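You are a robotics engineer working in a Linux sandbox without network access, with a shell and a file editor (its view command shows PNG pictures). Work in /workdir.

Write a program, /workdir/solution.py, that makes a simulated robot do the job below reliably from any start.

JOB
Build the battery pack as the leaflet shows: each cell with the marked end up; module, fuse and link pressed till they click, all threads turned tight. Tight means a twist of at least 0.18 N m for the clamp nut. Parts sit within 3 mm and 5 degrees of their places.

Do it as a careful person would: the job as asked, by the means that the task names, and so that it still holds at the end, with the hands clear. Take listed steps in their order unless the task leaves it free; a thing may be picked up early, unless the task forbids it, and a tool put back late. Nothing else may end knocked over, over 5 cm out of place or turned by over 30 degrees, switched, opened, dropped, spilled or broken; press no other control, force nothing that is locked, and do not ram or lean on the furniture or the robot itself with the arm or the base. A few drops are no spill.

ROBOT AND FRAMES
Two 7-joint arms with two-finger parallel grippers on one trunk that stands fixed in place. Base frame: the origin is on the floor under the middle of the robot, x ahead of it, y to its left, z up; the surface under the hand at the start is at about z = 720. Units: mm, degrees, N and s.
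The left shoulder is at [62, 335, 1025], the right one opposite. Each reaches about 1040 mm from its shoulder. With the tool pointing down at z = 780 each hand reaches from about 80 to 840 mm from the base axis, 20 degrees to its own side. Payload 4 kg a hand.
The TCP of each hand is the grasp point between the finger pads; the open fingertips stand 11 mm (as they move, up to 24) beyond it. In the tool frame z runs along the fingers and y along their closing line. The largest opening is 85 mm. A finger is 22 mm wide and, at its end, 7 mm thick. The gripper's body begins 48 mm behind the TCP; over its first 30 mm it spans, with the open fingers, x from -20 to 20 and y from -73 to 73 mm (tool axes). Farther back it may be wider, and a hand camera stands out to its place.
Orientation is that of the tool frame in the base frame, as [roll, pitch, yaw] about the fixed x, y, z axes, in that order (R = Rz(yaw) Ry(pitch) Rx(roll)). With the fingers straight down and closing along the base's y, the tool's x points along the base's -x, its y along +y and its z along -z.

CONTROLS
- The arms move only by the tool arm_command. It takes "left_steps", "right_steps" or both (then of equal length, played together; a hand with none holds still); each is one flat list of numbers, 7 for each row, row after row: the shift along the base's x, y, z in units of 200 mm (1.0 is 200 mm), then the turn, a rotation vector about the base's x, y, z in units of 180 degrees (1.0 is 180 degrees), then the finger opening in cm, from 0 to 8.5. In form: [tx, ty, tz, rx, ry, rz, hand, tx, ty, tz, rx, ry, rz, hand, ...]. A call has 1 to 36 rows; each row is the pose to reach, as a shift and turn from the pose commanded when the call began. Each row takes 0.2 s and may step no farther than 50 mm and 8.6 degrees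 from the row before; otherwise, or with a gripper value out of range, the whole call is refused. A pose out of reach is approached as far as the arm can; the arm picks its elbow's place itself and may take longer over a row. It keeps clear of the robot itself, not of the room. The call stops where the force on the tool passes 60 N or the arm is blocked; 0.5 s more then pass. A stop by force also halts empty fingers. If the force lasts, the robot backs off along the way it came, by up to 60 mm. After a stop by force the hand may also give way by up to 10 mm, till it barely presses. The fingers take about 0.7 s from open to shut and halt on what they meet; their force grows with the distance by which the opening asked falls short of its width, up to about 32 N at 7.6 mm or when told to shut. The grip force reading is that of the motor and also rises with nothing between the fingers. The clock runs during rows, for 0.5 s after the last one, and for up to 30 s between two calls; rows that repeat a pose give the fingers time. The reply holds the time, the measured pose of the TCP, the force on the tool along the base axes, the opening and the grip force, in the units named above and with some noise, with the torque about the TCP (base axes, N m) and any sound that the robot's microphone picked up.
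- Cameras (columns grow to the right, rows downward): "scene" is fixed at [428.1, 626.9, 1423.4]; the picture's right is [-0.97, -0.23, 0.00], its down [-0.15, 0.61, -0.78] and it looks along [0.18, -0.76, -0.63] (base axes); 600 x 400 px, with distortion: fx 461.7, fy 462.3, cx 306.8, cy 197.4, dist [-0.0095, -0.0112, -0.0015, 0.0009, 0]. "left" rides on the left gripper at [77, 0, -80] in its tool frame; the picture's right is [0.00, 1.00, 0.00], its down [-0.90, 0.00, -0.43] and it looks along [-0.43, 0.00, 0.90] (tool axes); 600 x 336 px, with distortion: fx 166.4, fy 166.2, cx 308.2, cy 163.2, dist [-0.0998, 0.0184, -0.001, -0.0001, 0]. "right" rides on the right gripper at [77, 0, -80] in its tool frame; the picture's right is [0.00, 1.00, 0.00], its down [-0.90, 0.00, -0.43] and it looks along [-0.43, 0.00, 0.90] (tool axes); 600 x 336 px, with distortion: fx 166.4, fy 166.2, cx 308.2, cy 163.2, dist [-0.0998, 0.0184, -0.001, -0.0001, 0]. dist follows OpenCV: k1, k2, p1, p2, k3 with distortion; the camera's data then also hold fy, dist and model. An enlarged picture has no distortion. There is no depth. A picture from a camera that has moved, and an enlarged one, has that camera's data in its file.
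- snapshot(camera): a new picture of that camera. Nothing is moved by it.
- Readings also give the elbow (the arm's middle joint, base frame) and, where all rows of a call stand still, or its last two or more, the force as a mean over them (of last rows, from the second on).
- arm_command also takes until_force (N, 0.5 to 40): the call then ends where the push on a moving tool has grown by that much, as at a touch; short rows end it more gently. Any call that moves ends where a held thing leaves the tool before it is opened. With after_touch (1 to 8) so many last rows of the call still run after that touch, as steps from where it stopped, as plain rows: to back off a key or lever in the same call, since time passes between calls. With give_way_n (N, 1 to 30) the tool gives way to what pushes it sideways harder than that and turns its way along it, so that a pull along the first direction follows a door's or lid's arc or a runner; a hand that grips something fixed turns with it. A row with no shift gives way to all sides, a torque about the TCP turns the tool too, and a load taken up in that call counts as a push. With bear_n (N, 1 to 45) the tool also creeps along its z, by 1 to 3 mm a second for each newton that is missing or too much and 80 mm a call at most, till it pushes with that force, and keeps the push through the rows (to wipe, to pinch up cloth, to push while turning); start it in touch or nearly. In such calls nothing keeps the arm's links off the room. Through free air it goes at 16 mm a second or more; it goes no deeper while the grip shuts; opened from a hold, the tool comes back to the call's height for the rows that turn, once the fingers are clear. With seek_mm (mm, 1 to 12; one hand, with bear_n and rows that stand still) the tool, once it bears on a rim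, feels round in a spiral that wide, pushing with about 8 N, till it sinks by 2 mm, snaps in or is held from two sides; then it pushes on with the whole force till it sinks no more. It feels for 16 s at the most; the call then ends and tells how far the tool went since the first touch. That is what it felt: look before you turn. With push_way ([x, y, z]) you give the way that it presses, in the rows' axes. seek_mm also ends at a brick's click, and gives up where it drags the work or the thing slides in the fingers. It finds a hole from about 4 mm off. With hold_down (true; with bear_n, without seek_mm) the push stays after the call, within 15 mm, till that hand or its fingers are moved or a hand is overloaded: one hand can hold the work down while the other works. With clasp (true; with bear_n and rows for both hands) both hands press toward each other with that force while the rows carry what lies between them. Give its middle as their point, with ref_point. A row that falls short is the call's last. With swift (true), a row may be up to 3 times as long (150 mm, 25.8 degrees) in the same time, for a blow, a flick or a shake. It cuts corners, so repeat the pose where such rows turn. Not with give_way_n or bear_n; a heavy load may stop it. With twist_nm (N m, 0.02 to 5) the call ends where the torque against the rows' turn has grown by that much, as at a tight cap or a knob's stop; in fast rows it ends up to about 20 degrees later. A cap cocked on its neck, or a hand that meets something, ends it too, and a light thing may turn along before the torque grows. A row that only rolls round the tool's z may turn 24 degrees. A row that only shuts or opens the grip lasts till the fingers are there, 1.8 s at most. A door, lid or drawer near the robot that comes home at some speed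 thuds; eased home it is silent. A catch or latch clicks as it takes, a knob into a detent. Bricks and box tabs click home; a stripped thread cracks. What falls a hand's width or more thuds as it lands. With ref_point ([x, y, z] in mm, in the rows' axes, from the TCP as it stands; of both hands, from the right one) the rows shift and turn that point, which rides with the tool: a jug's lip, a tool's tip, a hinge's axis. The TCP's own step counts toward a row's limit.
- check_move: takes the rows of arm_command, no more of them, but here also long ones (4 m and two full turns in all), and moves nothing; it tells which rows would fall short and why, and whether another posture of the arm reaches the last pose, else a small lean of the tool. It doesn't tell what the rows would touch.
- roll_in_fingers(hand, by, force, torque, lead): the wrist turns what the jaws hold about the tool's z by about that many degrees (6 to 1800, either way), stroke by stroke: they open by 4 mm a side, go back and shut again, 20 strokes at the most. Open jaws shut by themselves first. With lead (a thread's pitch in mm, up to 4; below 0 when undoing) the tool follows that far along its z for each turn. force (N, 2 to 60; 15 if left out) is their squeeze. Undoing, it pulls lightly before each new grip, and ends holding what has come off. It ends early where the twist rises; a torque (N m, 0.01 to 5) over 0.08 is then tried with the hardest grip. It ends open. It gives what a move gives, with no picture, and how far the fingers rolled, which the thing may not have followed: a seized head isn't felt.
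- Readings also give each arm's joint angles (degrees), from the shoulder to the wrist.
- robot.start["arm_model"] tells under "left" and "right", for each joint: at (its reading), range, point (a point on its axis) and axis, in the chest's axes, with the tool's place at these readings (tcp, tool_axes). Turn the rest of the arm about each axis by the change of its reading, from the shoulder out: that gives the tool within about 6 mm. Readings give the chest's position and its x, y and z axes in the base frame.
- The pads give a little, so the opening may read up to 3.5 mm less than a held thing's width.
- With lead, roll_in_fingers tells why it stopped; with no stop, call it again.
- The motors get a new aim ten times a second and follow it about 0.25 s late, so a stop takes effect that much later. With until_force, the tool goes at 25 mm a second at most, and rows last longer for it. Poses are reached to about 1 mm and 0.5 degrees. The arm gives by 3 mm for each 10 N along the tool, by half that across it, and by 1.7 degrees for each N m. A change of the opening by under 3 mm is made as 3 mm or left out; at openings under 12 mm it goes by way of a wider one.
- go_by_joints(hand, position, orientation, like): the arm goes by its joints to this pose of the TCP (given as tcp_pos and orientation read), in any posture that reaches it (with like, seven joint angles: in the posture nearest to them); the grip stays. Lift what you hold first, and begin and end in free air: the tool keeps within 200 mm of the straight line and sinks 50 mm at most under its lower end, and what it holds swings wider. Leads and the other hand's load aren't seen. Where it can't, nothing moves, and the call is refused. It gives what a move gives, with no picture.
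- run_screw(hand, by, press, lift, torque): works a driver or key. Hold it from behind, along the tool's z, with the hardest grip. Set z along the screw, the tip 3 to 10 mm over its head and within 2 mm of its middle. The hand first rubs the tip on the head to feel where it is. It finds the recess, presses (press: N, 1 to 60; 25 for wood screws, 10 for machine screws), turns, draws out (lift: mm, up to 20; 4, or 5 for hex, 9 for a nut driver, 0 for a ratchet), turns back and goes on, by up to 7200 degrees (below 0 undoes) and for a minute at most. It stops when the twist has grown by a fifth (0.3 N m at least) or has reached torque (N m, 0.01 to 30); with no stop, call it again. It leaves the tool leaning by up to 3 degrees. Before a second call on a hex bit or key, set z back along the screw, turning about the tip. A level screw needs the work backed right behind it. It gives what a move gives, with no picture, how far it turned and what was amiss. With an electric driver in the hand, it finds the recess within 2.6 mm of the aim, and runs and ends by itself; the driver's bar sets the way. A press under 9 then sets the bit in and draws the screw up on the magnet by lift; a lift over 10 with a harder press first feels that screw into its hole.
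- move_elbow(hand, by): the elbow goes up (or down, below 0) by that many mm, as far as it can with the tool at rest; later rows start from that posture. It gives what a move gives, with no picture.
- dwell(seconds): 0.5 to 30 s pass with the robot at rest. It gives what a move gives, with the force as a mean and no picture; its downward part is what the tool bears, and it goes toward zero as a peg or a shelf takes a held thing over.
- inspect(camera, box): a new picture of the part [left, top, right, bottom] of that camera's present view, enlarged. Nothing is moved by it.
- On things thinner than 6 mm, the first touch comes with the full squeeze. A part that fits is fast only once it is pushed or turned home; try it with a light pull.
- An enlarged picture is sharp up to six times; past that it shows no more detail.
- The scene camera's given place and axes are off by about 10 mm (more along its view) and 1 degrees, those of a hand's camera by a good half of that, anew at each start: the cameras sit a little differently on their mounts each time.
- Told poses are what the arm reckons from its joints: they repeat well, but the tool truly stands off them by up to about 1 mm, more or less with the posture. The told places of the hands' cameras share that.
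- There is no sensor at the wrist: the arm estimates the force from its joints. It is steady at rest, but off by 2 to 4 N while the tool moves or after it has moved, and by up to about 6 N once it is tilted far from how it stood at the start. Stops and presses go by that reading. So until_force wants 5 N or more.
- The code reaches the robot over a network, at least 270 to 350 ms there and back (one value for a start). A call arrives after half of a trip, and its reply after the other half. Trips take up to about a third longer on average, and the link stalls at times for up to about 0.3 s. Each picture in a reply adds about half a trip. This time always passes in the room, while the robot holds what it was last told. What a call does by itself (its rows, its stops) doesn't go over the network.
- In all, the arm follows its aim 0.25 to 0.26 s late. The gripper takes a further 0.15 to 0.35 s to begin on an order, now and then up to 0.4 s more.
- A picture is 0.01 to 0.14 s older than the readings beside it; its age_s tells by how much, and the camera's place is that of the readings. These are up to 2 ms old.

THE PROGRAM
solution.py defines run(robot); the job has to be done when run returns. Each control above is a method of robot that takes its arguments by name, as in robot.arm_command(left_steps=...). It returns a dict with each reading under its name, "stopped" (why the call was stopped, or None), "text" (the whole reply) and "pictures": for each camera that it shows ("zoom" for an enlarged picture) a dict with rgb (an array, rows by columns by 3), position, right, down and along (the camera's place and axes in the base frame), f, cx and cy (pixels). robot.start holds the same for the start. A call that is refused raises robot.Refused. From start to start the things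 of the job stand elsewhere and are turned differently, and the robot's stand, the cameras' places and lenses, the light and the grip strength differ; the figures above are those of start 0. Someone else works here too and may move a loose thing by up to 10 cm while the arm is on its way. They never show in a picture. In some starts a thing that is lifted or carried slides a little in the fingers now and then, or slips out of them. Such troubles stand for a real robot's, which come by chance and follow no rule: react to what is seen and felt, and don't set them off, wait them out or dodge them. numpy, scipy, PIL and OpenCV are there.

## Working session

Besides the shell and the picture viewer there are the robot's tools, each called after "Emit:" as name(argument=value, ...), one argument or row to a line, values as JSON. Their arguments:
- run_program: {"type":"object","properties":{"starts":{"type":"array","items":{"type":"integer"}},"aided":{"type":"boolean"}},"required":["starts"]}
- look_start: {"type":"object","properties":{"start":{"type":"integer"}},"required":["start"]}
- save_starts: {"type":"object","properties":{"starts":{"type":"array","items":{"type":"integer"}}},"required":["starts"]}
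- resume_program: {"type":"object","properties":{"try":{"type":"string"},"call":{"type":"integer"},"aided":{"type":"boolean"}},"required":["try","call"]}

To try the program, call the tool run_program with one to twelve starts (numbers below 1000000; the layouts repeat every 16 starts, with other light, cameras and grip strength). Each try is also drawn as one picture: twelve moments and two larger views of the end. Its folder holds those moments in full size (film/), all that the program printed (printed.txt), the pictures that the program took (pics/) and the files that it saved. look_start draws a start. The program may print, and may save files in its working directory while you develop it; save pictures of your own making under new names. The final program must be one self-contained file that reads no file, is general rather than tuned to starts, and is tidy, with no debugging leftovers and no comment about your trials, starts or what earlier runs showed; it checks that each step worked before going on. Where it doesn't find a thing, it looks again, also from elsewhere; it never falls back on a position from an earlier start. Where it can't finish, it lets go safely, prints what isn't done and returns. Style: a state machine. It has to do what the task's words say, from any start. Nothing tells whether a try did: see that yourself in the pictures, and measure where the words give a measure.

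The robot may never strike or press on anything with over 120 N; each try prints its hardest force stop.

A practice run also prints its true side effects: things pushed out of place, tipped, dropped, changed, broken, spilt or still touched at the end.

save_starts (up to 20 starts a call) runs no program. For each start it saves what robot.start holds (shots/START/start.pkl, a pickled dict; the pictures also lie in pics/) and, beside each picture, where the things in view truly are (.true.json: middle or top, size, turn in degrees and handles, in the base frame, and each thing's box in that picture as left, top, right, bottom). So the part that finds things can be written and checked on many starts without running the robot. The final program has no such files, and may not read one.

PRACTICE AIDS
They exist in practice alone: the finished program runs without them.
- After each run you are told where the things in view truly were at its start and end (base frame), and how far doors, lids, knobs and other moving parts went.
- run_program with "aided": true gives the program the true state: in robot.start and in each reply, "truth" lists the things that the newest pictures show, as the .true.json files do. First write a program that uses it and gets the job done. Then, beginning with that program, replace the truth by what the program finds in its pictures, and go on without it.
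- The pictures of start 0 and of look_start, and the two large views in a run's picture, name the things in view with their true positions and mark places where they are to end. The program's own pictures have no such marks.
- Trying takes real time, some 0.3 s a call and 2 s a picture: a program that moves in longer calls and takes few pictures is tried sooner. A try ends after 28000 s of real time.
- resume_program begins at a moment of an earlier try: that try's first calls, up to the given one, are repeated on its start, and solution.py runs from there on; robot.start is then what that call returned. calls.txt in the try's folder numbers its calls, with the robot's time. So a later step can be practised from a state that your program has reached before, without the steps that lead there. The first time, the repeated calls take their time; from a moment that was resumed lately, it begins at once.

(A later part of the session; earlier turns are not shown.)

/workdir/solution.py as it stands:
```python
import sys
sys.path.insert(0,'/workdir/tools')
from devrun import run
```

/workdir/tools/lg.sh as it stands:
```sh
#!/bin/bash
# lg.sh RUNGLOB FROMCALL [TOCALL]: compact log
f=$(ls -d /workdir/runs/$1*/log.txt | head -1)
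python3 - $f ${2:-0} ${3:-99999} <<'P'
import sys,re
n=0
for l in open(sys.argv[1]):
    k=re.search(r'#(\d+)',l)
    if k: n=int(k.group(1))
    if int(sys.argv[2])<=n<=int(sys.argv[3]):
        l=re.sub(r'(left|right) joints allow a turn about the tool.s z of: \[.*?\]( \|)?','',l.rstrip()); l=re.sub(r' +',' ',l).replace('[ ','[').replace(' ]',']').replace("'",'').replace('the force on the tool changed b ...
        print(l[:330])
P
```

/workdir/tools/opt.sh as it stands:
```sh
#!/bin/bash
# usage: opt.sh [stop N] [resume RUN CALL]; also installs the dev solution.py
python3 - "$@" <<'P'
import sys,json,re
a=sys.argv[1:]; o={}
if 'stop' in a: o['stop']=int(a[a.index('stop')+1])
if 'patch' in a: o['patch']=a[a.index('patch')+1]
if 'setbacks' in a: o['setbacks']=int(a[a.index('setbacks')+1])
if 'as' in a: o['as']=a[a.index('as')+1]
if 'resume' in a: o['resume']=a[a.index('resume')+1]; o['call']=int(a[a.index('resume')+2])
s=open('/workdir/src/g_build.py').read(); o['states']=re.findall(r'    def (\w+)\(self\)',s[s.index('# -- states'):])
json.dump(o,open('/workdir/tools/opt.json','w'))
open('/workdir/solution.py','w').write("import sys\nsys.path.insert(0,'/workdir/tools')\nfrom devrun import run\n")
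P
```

```bash
cd /workdir; n=$(grep "^DRAG" runs/043_start460/log.txt | head -1 | sed 's/.*#\([0-9]*\).*/\1/'); tools/lg.sh 043_start460 $n $((n+10)) | cut -c1-200; grep "^FETCH" runs/043_start460/log.txt; tools/opt.sh resume 041_start437 342 stop 8
```

```text
CHOOSE #592 t0
DRAG #592 t0
 #594 t1570 r p[721.9 -400.6 817.2] w0.0 F[2 -1 1] e[0. 0.2 -0.6]
 #595 t1571 r p[722.5 -401.1 772.4] w0.0 F[2 0 2] e[0.6 -0.3 -0.4]
 #596 t1574 r {uf8} p[722.5 -400.6 757.1] w0.0 F[0 0 6] e[0.6 0.2 3.3]
 #597 t1578 r {bear_n: 7} p[688.6 -400.8 757.3] w0.0 F[3 1 4] e[1.7 -0. 3.5]
 #598 t1579 r p[688.5 -400.9 757.4] w0.0 F[2 0 2] e[-0.1 -0.1 0.1]
 #599 t1581 r p[689. -400.5 817.5] w0.0 F[0 -1 -1] e[0.4 0.3 0.2]
UNFOLD #599 t1581
 #600 t1584 r go_by_joints{position: [480, -330, 1040]} p[479.6 -330.3 1040.7] w0.0 F[1 -1 0]
 #601 t1587 l go_by_joints{position: [480, 330, 1040]} p[480.3 329.9 1040.3] w34.0 F[1 1 -1]
SURVEY #601 t1587
FETCH #674 t1690 link>[557.23  73.8 ] [ 685.39 -398.58  726.  ] r+0/-134:0.1 r+0/-120:0.1
FETCH #688 t1718 link>link [557.23  73.8  726.  ] l-55/60:0.1 l-55/0:1.4
```

Emit:
resume_program(
  try="041_start437",
  call=342,
  aided=true,
)

```text
start 437: the program ran to its end; ended at 4746 s after 2161 calls; force stops 0; side effects: none; picture: runs/044_start437/film.png
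truly, at the start (base frame, mm): pack cradle middle [730.0, -120.0, 765.0], turned -92.0 degrees; pack cell middle [610.0, 246.0, 752.0], turned -156.0 degrees; pack cell middle [772.0, 192.0, 752.0], turned -142.0 degrees; pack cell middle [542.0, 169.0, 752.0], turned 173.0 degrees; pack cell middle [715.0, 173.0, 758.0], turned -90.0 degrees; pack cell middle [597.0, 120.0, 752.0], turned -107.0 degrees; pack cell middle [715.0, 127.0, 758.0], turned -90.0 degrees; pack cell middle [554.0, 113.0, 752.0], turned 100.0 degrees; pack cell middle [776.0, 41.0, 752.0], turned 161.0 degrees; cell clamp middle [635.0, -100.0, 726.0], turned -90.0 degrees; contact strip middle [594.0, -105.0, 738.0], turned 79.0 degrees; clamp nut middle [666.0, -376.0, 727.0], turned -127.0 degrees; clamp nut middle [511.0, -99.0, 727.0], turned -130.0 degrees; guard module middle [539.0, -393.0, 729.0], turned -80.0 degrees; pack fuse middle [596.0, -314.0, 724.0], turned 71.0 degrees; arming link middle [633.0, -261.0, 726.0], turned 109.0 degrees
truly, at the end (base frame, mm): pack cradle middle [730.0, -118.0, 765.0], turned -92.0 degrees; pack cell middle [749.0, -155.0, 764.0], turned 144.0 degrees; pack cell middle [747.0, -203.0, 764.0], turned 144.0 degrees; pack cell middle [748.0, -179.0, 764.0], turned 110.0 degrees; pack cell middle [750.0, -107.0, 764.0], turned -62.0 degrees; pack cell middle [751.0, -83.0, 764.0], turned -136.0 degrees; pack cell middle [751.0, -59.0, 764.0], turned -61.0 degrees; pack cell middle [752.0, -35.0, 764.0], turned 84.0 degrees; pack cell middle [749.0, -131.0, 764.0], turned 159.0 degrees; cell clamp middle [543.0, 131.0, 726.0], turned -90.0 degrees; contact strip middle [613.0, -106.0, 732.0], turned 85.0 degrees; clamp nut middle [666.0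, -376.0, 727.0], turned -127.0 degrees; clamp nut middle [511.0, -99.0, 727.0], turned -130.0 degrees; guard module middle [539.0, -393.0, 729.0], turned -80.0 degrees; pack fuse middle [596.0, -314.0, 724.0], turned 71.0 degrees; arming link middle [633.0, -261.0, 726.0], turned 109.0 degrees
Setback in choose: no way was found to hold the cell
Setback in choose: no way was found to hold the cell
Setback in drag: the fingertips did not come down where they should
Not done: clamp, contact strip, right nut, left nut, guard module, fuse, link
```

```bash
cd /workdir; tools/lg.sh 044_start437 | grep -v "^ #\|label" | cut -c1-200 | head -40;  tools/opt.sh resume 042_start455 454 stop 8
```

```text
CHOOSE #342 t0
EXAMINE #342 t0
 fit 350_p1 confirm cell step [0.96 -1.61 -0.21 -0.23 3.67 -0.52] [0.93 0.58] err [-0.06 0.68 -0.08] tilt 90.0/90
CHOOSE #350 t608
DRAG #350 t608
UNFOLD #357 t628
SURVEY #359 t634
CHOOSE #426 t723
EXAMINE #426 t723
 fit 434_p2 confirm cell step [-0.08 -1.55 0.83 -1.04 -0.18 -0.29] [0.91 0.56] err [-0.01 1.04 0.7] tilt 91.1/90
CHOOSE #434 t768
DRAG #434 t768
UNFOLD #441 t787
SURVEY #443 t793
CHOOSE #510 t884
EXAMINE #510 t884
 fit 518_p3 confirm cell step [0.41 -1.59 0.35 -0.39 2.33 -0.02] [0.93 0.52] err [0.07 0.94 -0.09] tilt 90.7/90
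CHOOSE #518 t928
DRAG #518 t928
UNFOLD #525 t948
SURVEY #527 t954
CHOOSE #594 t1043
EXAMINE #594 t1043
 fit 602_p4 confirm cell step [0.6 -1.64 -0.1 0.68 4.53 -0.1] [0.95 0.57] err [0.84 0.82 -0.39] tilt 89.4/90
CHOOSE #602 t1088
PRINT Setback in choose: no way was found to hold the cell
 truth [(cradle, [730, -117, 765], 0), (cell, [749, -154, 764], 180), (cell, [809, 204, 729], 90), (cell, [748, -178, 764], 0), (cell, [750, -106, 764], 180), (cell, [751, -82, 764], 0), (cell, [752, 
RECOVER #602 t1088
UNFOLD #608 t1098
SURVEY #610 t1107
CHOOSE #677 t1196
EXAMINE #677 t1196
 fit 685_p5 confirm cell step [0.37 -1.4 0.5 0.74 -1.28 -0.14] [0.93 0.56] err [0.73 1.08 0.15] tilt 89.7/90
CHOOSE #685 t1241
PRINT Setback in choose: no way was found to hold the cell
 truth [(cradle, [730, -117, 765], 0), (cell, [749, -154, 764], 180), (cell, [809, 204, 729], 90), (cell, [748, -178, 764], 0), (cell, [750, -106, 764], 180), (cell, [751, -82, 764], 0), (cell, [752, 
RECOVER #685 t1241
UNFOLD #692 t1252
SURVEY #694 t1261
CHOOSE #761 t1349
```

Emit:
resume_program(
  try="042_start455",
  call=454,
  aided=true,
)

```text
start 455: the program ran to its end; ended at 1101 s after 119 calls; force stops 0; side effects: none; picture: runs/045_start455/film.png
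truly, at the start (base frame, mm): pack cradle middle [744.0, -9.0, 765.0], turned -94.0 degrees; pack cell middle [596.0, 329.0, 752.0], turned 41.0 degrees; pack cell middle [770.0, 339.0, 752.0], turned -51.0 degrees; pack cell middle [563.0, 245.0, 752.0], turned -36.0 degrees; pack cell middle [714.0, 275.0, 758.0], turned -87.0 degrees; pack cell middle [666.0, 226.0, 758.0], turned -87.0 degrees; pack cell middle [716.0, 229.0, 758.0], turned -87.0 degrees; pack cell middle [604.0, 199.0, 752.0], turned 72.0 degrees; pack cell middle [779.0, 168.0, 752.0], turned 29.0 degrees; cell clamp middle [659.0, -32.0, 726.0], turned -90.0 degrees; contact strip middle [570.0, 32.0, 739.0], turned -73.0 degrees; clamp nut middle [646.0, -351.0, 727.0], turned 134.0 degrees; clamp nut middle [623.0, -259.0, 727.0], turned 149.0 degrees; guard module middle [622.0, -197.0, 729.0], turned 3.0 degrees; pack fuse middle [553.0, -219.0, 724.0], turned -42.0 degrees; arming link middle [597.0, -120.0, 726.0], turned 55.0 degrees
truly, at the end (base frame, mm): pack cradle middle [746.0, -12.0, 765.0], turned -94.0 degrees; pack cell middle [765.0, -25.0, 764.0], turned -38.0 degrees; pack cell middle [767.0, -1.0, 764.0], turned 139.0 degrees; pack cell middle [762.0, -73.0, 764.0], turned -102.0 degrees; pack cell middle [760.0, -97.0, 764.0], turned -1.0 degrees; pack cell middle [769.0, 23.0, 764.0], turned -120.0 degrees; pack cell middle [771.0, 47.0, 764.0], turned -111.0 degrees; pack cell middle [772.0, 71.0, 764.0], turned 128.0 degrees; pack cell middle [764.0, -49.0, 764.0], turned 12.0 degrees; cell clamp middle [659.0, -32.0, 726.0], turned -90.0 degrees; contact strip middle [570.0, 32.0, 739.0], turned -73.0 degrees; clamp nut middle [646.0, -351.0, 727.0], turned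 134.0 degrees; clamp nut middle [623.0, -259.0, 727.0], turned 149.0 degrees; guard module middle [622.0, -197.0, 729.0], turned 3.0 degrees; pack fuse middle [553.0, -219.0, 724.0], turned -42.0 degrees; arming link middle [597.0, -120.0, 726.0], turned 55.0 degrees
Not done: clamp, contact strip, right nut, left nut, guard module, fuse, link
```

```bash
cd /workdir; tools/lg.sh 045_start455 | grep -v "^ #\|label" | cut -c1-200 | head -40;  tools/opt.sh resume 042_start452 387 stop 8
```

```text
RECOVER #454 t0
UNFOLD #461 t883
SURVEY #463 t893
CHOOSE #530 t984
EXAMINE #530 t984
 fit 538_p1 confirm cell step [0.36 -0.16 -0.07 0.97 1.88 0.35] [0.88 0.63] err [0.4 -2.01 0.11] tilt 90.5/90
CHOOSE #538 t1029
FETCH #538 t1029 cell>cell 8 (minus up) [713.4 294.99 753.11] l+25/-84:1.4 r+30/85:0.7
 fit 541_p2 confirm cell step [-0.29 -0.41 -0. -0. -0. -0.06] [0.69 0.61] err [0.1 -2.42 0.11] tilt 90.5/90
HAND_OVER #545 t1046
 fit 548_o1 check_hold cell step [1.14 0.05 0.45 0. -0.05 0.] [0.76] err [0.66 -1.89 -0.5] tilt 119.8/119
 fit 552_o2 hand_over cell step [-0.72 0.68 -0.8 0.13 0.01 -0.] [0.64] err [0.76 -1.55 -0.48] tilt 119.7/119
INSERT #559 t1077
 fit 563_o3 check_hold cell step [0.39 -0.01 0.28 0. -0.01 -0.] [0.59] err [-0.53 -1.74 0.13] tilt 179.9/180
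WORK_IN #568 t1094
RELEASE #570 t1096
 fit 573_o4 stands_at cell step [-1.21 -0.07 -0.18 -0.17 -0.1 -0.06] [0.53] err [-0.25 -0.42 0.59] tilt 179.8/180
CHOOSE #573 t1101
PRINT Not done: clamp, contact strip, right nut, left nut, guard module, fuse, link
END t1101 [clamp, contact strip, right nut, left nut, guard module, fuse, link]
```

Emit:
resume_program(
  try="042_start452",
  call=387,
  aided=true,
)

```text
start 452: the program ran to its end; ended at 997 s after 119 calls; force stops 0; side effects: none; picture: runs/046_start452/film.png
truly, at the start (base frame, mm): pack cradle middle [745.0, -1.0, 765.0], turned -91.0 degrees; pack cell middle [540.0, 303.0, 752.0], turned 74.0 degrees; pack cell middle [771.0, 337.0, 752.0], turned -174.0 degrees; pack cell middle [585.0, 274.0, 752.0], turned -71.0 degrees; pack cell middle [710.0, 276.0, 758.0], turned -89.0 degrees; pack cell middle [549.0, 175.0, 752.0], turned 116.0 degrees; pack cell middle [711.0, 230.0, 758.0], turned -89.0 degrees; pack cell middle [608.0, 182.0, 752.0], turned 132.0 degrees; pack cell middle [774.0, 187.0, 752.0], turned -109.0 degrees; cell clamp middle [638.0, -4.0, 726.0], turned -89.0 degrees; contact strip middle [579.0, -6.0, 738.0], turned -111.0 degrees; clamp nut middle [592.0, -296.0, 727.0], turned 87.0 degrees; clamp nut middle [608.0, -234.0, 727.0], turned 50.0 degrees; guard module middle [735.0, -429.0, 729.0], turned -82.0 degrees; pack fuse middle [551.0, -205.0, 724.0], turned 128.0 degrees; arming link middle [701.0, -427.0, 726.0], turned 91.0 degrees
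truly, at the end (base frame, mm): pack cradle middle [745.0, -7.0, 765.0], turned -92.0 degrees; pack cell middle [767.0, 77.0, 764.0], turned -80.0 degrees; pack cell middle [764.0, -19.0, 764.0], turned 85.0 degrees; pack cell middle [766.0, 29.0, 764.0], turned 2.0 degrees; pack cell middle [766.0, 53.0, 764.0], turned 135.0 degrees; pack cell middle [764.0, -43.0, 764.0], turned 160.0 degrees; pack cell middle [765.0, 5.0, 764.0], turned -121.0 degrees; pack cell middle [762.0, -91.0, 764.0], turned 9.0 degrees; pack cell middle [763.0, -67.0, 764.0], turned -161.0 degrees; cell clamp middle [638.0, -4.0, 726.0], turned -89.0 degrees; contact strip middle [579.0, -6.0, 738.0], turned -111.0 degrees; clamp nut middle [592.0, -296.0, 727.0], turned 87.0 degrees; clamp nut middle [608.0, -234.0, 727.0], turned 50.0 degrees; guard module middle [735.0, -429.0, 729.0], turned -82.0 degrees; pack fuse middle [551.0, -205.0, 724.0], turned 128.0 degrees; arming link middle [701.0, -427.0, 726.0], turned 91.0 degrees
Not done: clamp, contact strip, right nut, left nut, guard module, fuse, link
```

```bash
cd /workdir; tools/lg.sh 046_start452 | grep -v "^ #\|label" | cut -c1-200 | head -40
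```

```text
RECOVER #387 t0
UNFOLD #393 t766
SURVEY #395 t778
CHOOSE #462 t871
EXAMINE #462 t871
 fit 470_p1 confirm cell step [0.45 -0.14 0.82 2.78 -3.4 1.23] [0.87 0.62] err [-0.61 -1.66 2.37] tilt 56.9/61
CHOOSE #470 t916
FETCH #470 t916 cell>cell 8 (minus up) [622.39 191.34 745.37] l-45/-166:0.7 r-30/-91:1.1
 fit 473_p2 confirm cell step [2.65 2.14 -0. -0. 0. -0.67] [0.37 0.69] err [2.04 0.49 2.37] tilt 56.9/61
HAND_OVER #477 t931
 fit 480_o1 check_hold cell step [1.17 -0.04 0.97 0. -0.06 0.] [0.44] err [1.77 1.64 -0.76] tilt 104.9/107
 fit 480_o2 check_hold cell step [-1.5 0.04 5.46 0. -0.28 0.] [0.59] err [0.66 -3.47 -0.5] tilt 105.1/107
 fit 485_o3 hand_over cell step [-1.88 2.95 -0.31 0.13 0.04 -0.] [0.64] err [-2.44 0.39 0.84] tilt 105.2/108
INSERT #492 t966
 fit 496_o4 check_hold cell step [0.11 -0.04 0.11 0. 0. 0.] [0.54] err [0.37 -0.58 1.52] tilt 179.7/177
WORK_IN #501 t986
RELEASE #503 t992
 fit 506_o5 stands_at cell step [-0.17 -1.37 0.2 -0.99 0.06 0.] [0.88] err [0.16 -0.28 2.27] tilt 179.4/180
CHOOSE #506 t996
PRINT Not done: clamp, contact strip, right nut, left nut, guard module, fuse, link
END t996 [clamp, contact strip, right nut, left nut, guard module, fuse, link]
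```

```bash
cd /workdir; ls runs | tail -5; grep "^DRAG\|^FETCH\|Setback\|confirm cell\|^HAND" runs/044_start437/log.txt | cut -c1-150 | head -70; tools/lg.sh 044_start437 350 357 | cut -c1-170
```

```text
042_start463
043_start460
044_start437
045_start455
046_start452
  fit 350_p1 confirm cell step [ 0.96 -1.61 -0.21 -0.23  3.67 -0.52] [0.93 0.58] err [-0.06  0.68 -0.08] tilt 90.0/90
DRAG #350 t608
  fit 434_p2 confirm cell step [-0.08 -1.55  0.83 -1.04 -0.18 -0.29] [0.91 0.56] err [-0.01  1.04  0.7 ] tilt 91.1/90
DRAG #434 t768
  fit 518_p3 confirm cell step [ 0.41 -1.59  0.35 -0.39  2.33 -0.02] [0.93 0.52] err [ 0.07  0.94 -0.09] tilt 90.7/90
DRAG #518 t928
  fit 602_p4 confirm cell step [ 0.6  -1.64 -0.1   0.68  4.53 -0.1 ] [0.95 0.57] err [ 0.84  0.82 -0.39] tilt 89.4/90
PRINT Setback in choose: no way was found to hold the cell
  fit 685_p5 confirm cell step [ 0.37 -1.4   0.5   0.74 -1.28 -0.14] [0.93 0.56] err [0.73 1.08 0.15] tilt 89.7/90
PRINT Setback in choose: no way was found to hold the cell
  fit 769_p6 confirm cell step [ 0.17 -1.57  0.42  0.14 -7.24 -0.09] [0.92 0.55] err [ 0.65  1.02 -0.08] tilt 90.0/90
DRAG #769 t1394
  fit 853_p7 confirm cell step [ 0.7  -0.78  0.29  2.57 -3.33  1.1 ] [0.94 0.52] err [ 0.3   1.24 -0.01] tilt 88.0/90
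DRAG #853 t1555
  fit 937_p8 confirm cell step [ 0.5  -1.4   0.91 -0.1  -2.91  0.31] [0.9  0.57] err [0.48 0.78 0.44] tilt 89.6/90
DRAG #937 t1716
  fit 1021_p9 confirm cell step [-0.18 -1.52  1.59 -0.7  -3.4  -0.22] [0.92 0.58] err [-0.56  1.39  1.14] tilt 90.0/90
DRAG #1021 t1887
PRINT Setback in drag: the fingertips did not come down where they should
  fit 1109_p10 confirm cell step [ 0.82 -0.29 -0.21 -2.2  -7.53  0.43] [0.91 0.58] err [-0.56  1.33  0.21] tilt 90.0/90
DRAG #1109 t2051
  fit 1193_p11 confirm cell step [ 0.82 -0.23  0.43 -0.4  -8.4   0.7 ] [0.9  0.63] err [-0.13  1.02  0.2 ] tilt 87.8/90
DRAG #1193 t2216
  fit 1277_p12 confirm cell step [ 0.67 -0.28  0.77  1.39 -3.89  1.  ] [0.88 0.56] err [-0.43  0.71  0.99] tilt 87.8/90
DRAG #1277 t2381
  fit 1361_p13 confirm cell step [ 0.51  0.05  0.44 -0.37 -0.83  0.01] [0.82 0.55] err [-0.55  1.03  0.5 ] tilt 89.8/90
DRAG #1361 t2545
  fit 1445_p14 confirm cell step [ 0.25 -0.19  1.02 -1.24 -5.44  0.69] [0.9 0.6] err [-0.18  0.85  1.07] tilt 88.6/90
DRAG #1445 t2705
  fit 1529_p15 confirm cell step [ 0.61 -0.31  0.6   0.07 -0.62  0.33] [0.88 0.61] err [0.13 1.4  0.48] tilt 89.5/90
DRAG #1529 t2870
  fit 1613_p16 confirm cell step [ 0.33  0.2   0.9  -1.96 -3.34  0.15] [0.89 0.6 ] err [-0.75  1.53  0.83] tilt 89.7/90
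DRAG #1613 t3030
  fit 1697_p17 confirm cell step [ 0.67 -0.33  0.56  4.18  5.34  0.29] [0.88 0.58] err [-0.07  0.63  0.7 ] tilt 89.9/90
DRAG #1697 t3190
  fit 1781_p18 confirm cell step [ 0.48 -0.38  0.29 11.57  8.6   0.32] [0.81 0.54] err [-0.69  0.97  0.74] tilt 89.8/90
DRAG #1781 t3350
  fit 1865_p19 confirm cell step [ 0.7   0.01 -0.   14.5  11.42  0.46] [0.82 0.54] err [0.09 1.47 0.74] tilt 89.8/90
DRAG #1865 t3510
  fit 1949_p20 confirm cell step [ 0.82 -0.03  0.05  6.84  4.79  0.29] [0.84 0.58] err [ 0.43  1.66 -0.  ] tilt 89.5/90
DRAG #1949 t3670
  fit 2033_p21 confirm cell step [ 0.72 -0.32  0.25 -3.36 -2.78  0.76] [0.81 0.57] err [0.31 0.92 0.09] tilt 89.6/90
DRAG #2033 t3829
  fit 2117_p22 confirm cell step [ 0.78 -0.2   0.27 13.02  3.32  0.56] [0.79 0.57] err [-0.15  0.74 -0.17] tilt 89.8/90
DRAG #2117 t3989
  fit 2201_p23 confirm cell step [ 0.68 -0.76  0.65 16.92 -1.07  0.4 ] [0.78 0.58] err [-0.09  0.48  0.  ] tilt 89.8/90
DRAG #2201 t4149
  fit 2287_p24 confirm cell step [ 0.66 -0.27  0.12 16.08 -0.49  0.11] [0.71 0.59] err [-0.21  0.97 -0.28] tilt 89.9/90
DRAG #2287 t4315
  fit 2371_p25 confirm cell step [  0.72   0.05   0.53 -11.42  -0.23   0.18] [0.72 0.62] err [0.1  1.7  0.15] tilt 90.0/90
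FETCH #2379 t4495 clamp>[543.   132.78] [635.15 -98.45 732.54] r+15/90:0.1 r+15/90:0.0
DRAG #2393 t4525
  fit 2480_p28 confirm cell step [  0.68  -0.11   0.09 -19.43   0.84   0.41] [0.72 0.57] err [-0.11  0.83 -0.52] tilt 89.9/90
FETCH #2480 t4700 cell>cell 8 (minus up) [651.89  28.83 728.48] r+25/0:0.1 r+25/-91:3.7
  fit 2485_p29 confirm cell step [ 0.89 -0.39  0.   -0.   -0.   -0.24] [0.49 0.84] err [ 0.78  0.44 -0.51] tilt 89.9/90
CHOOSE #350 t608
DRAG #350 t608
 #352 t617 l p[800.1 235.9 823.7] w0.0 F[2 0 -3] e[0.1 0. 0.]
 #353 t619 l p[799.9 235.6 778.2] w0.0 F[2 0 -1] e[-0.1 -0.3 -0.5]
 #354 t621 l {uf8} p[801.4 236. 764.] w0.0 F[1 -1 2] e[1.4 0.1 4.3]
 #355 t625 l {bear_n: 7} p[769.2 212.7 746.] w0.0 F[3 -1 -1] e[-6.1 1.6 -13.7]
 #356 t626 l p[769.1 212.7 746.] w0.0 F[3 -1 1] e[-0.1 0. 0.]
 #357 t628 l p[768.1 213.4 804.2] w0.0 F[2 -1 -3] e[-1.1 0.7 -1.8]
UNFOLD #357 t628
```

```bash
cd /workdir; ls; wc -l src/*.py
```

```text
bak
pics
runs
shots
solution.py
src
start0
tools
v
   152 src/a_base.py
   197 src/b_parts.py
   106 src/c_view.py
   346 src/c_vision.py
   138 src/c_zbench.py
   239 src/d_hand.py
   224 src/e_plan.py
   191 src/f_world.py
   548 src/g_build.py
  2141 total
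026_start3: whole job done (in pieces). recover/move_back/ghosts/shunned written. Link snap 20-32N. Next: broad aided runs (starts 320+layout), look at slips.
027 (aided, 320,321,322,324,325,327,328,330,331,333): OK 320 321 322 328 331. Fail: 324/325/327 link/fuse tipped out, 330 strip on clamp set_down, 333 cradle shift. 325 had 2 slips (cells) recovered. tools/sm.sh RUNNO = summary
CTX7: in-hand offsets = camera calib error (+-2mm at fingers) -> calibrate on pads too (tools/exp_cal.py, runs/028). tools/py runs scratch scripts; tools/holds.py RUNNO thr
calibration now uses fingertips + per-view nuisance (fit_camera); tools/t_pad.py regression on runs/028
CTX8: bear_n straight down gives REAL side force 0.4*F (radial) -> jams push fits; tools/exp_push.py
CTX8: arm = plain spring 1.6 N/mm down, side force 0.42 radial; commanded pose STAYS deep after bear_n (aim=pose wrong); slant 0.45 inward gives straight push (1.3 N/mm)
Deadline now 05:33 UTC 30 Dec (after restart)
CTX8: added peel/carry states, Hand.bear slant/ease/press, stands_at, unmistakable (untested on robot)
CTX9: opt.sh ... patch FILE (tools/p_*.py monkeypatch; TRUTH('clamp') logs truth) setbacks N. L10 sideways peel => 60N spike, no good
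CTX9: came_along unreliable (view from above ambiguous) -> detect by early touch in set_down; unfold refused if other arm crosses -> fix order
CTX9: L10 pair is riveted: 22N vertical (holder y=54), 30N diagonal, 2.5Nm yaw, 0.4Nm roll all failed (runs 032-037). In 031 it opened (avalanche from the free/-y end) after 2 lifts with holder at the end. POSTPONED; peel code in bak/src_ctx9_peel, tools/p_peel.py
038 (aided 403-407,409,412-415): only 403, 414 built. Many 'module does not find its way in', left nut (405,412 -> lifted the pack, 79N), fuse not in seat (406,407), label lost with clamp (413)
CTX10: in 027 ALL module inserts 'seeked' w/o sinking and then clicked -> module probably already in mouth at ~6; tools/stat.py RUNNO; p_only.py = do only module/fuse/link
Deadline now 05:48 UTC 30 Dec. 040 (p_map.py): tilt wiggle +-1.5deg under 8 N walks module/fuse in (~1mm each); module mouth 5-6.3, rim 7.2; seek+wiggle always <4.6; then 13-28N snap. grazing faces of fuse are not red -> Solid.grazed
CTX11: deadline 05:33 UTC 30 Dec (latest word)
CTX11: insert split into insert/work_in (rock), check_seat state, Seat.rim/mouth/run_down; tools/ed.py (sub, between) for edits
041 (aided 432-434,436-440,443-445,447): 7/12. Fail: 434,443 left nut fell after screw_on; 437 cell fell near boards; 444 module stops 5.5; 445 strip no hold
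CTX11: posts are +-107 (truth 214 apart); lath under strip unseen at first survey; nut seek can fall off post (height -5)
ctx12: tool offset (camera.offset) added to calibration: big gain. spin_for re-plan, stepped press, covered ground.
```

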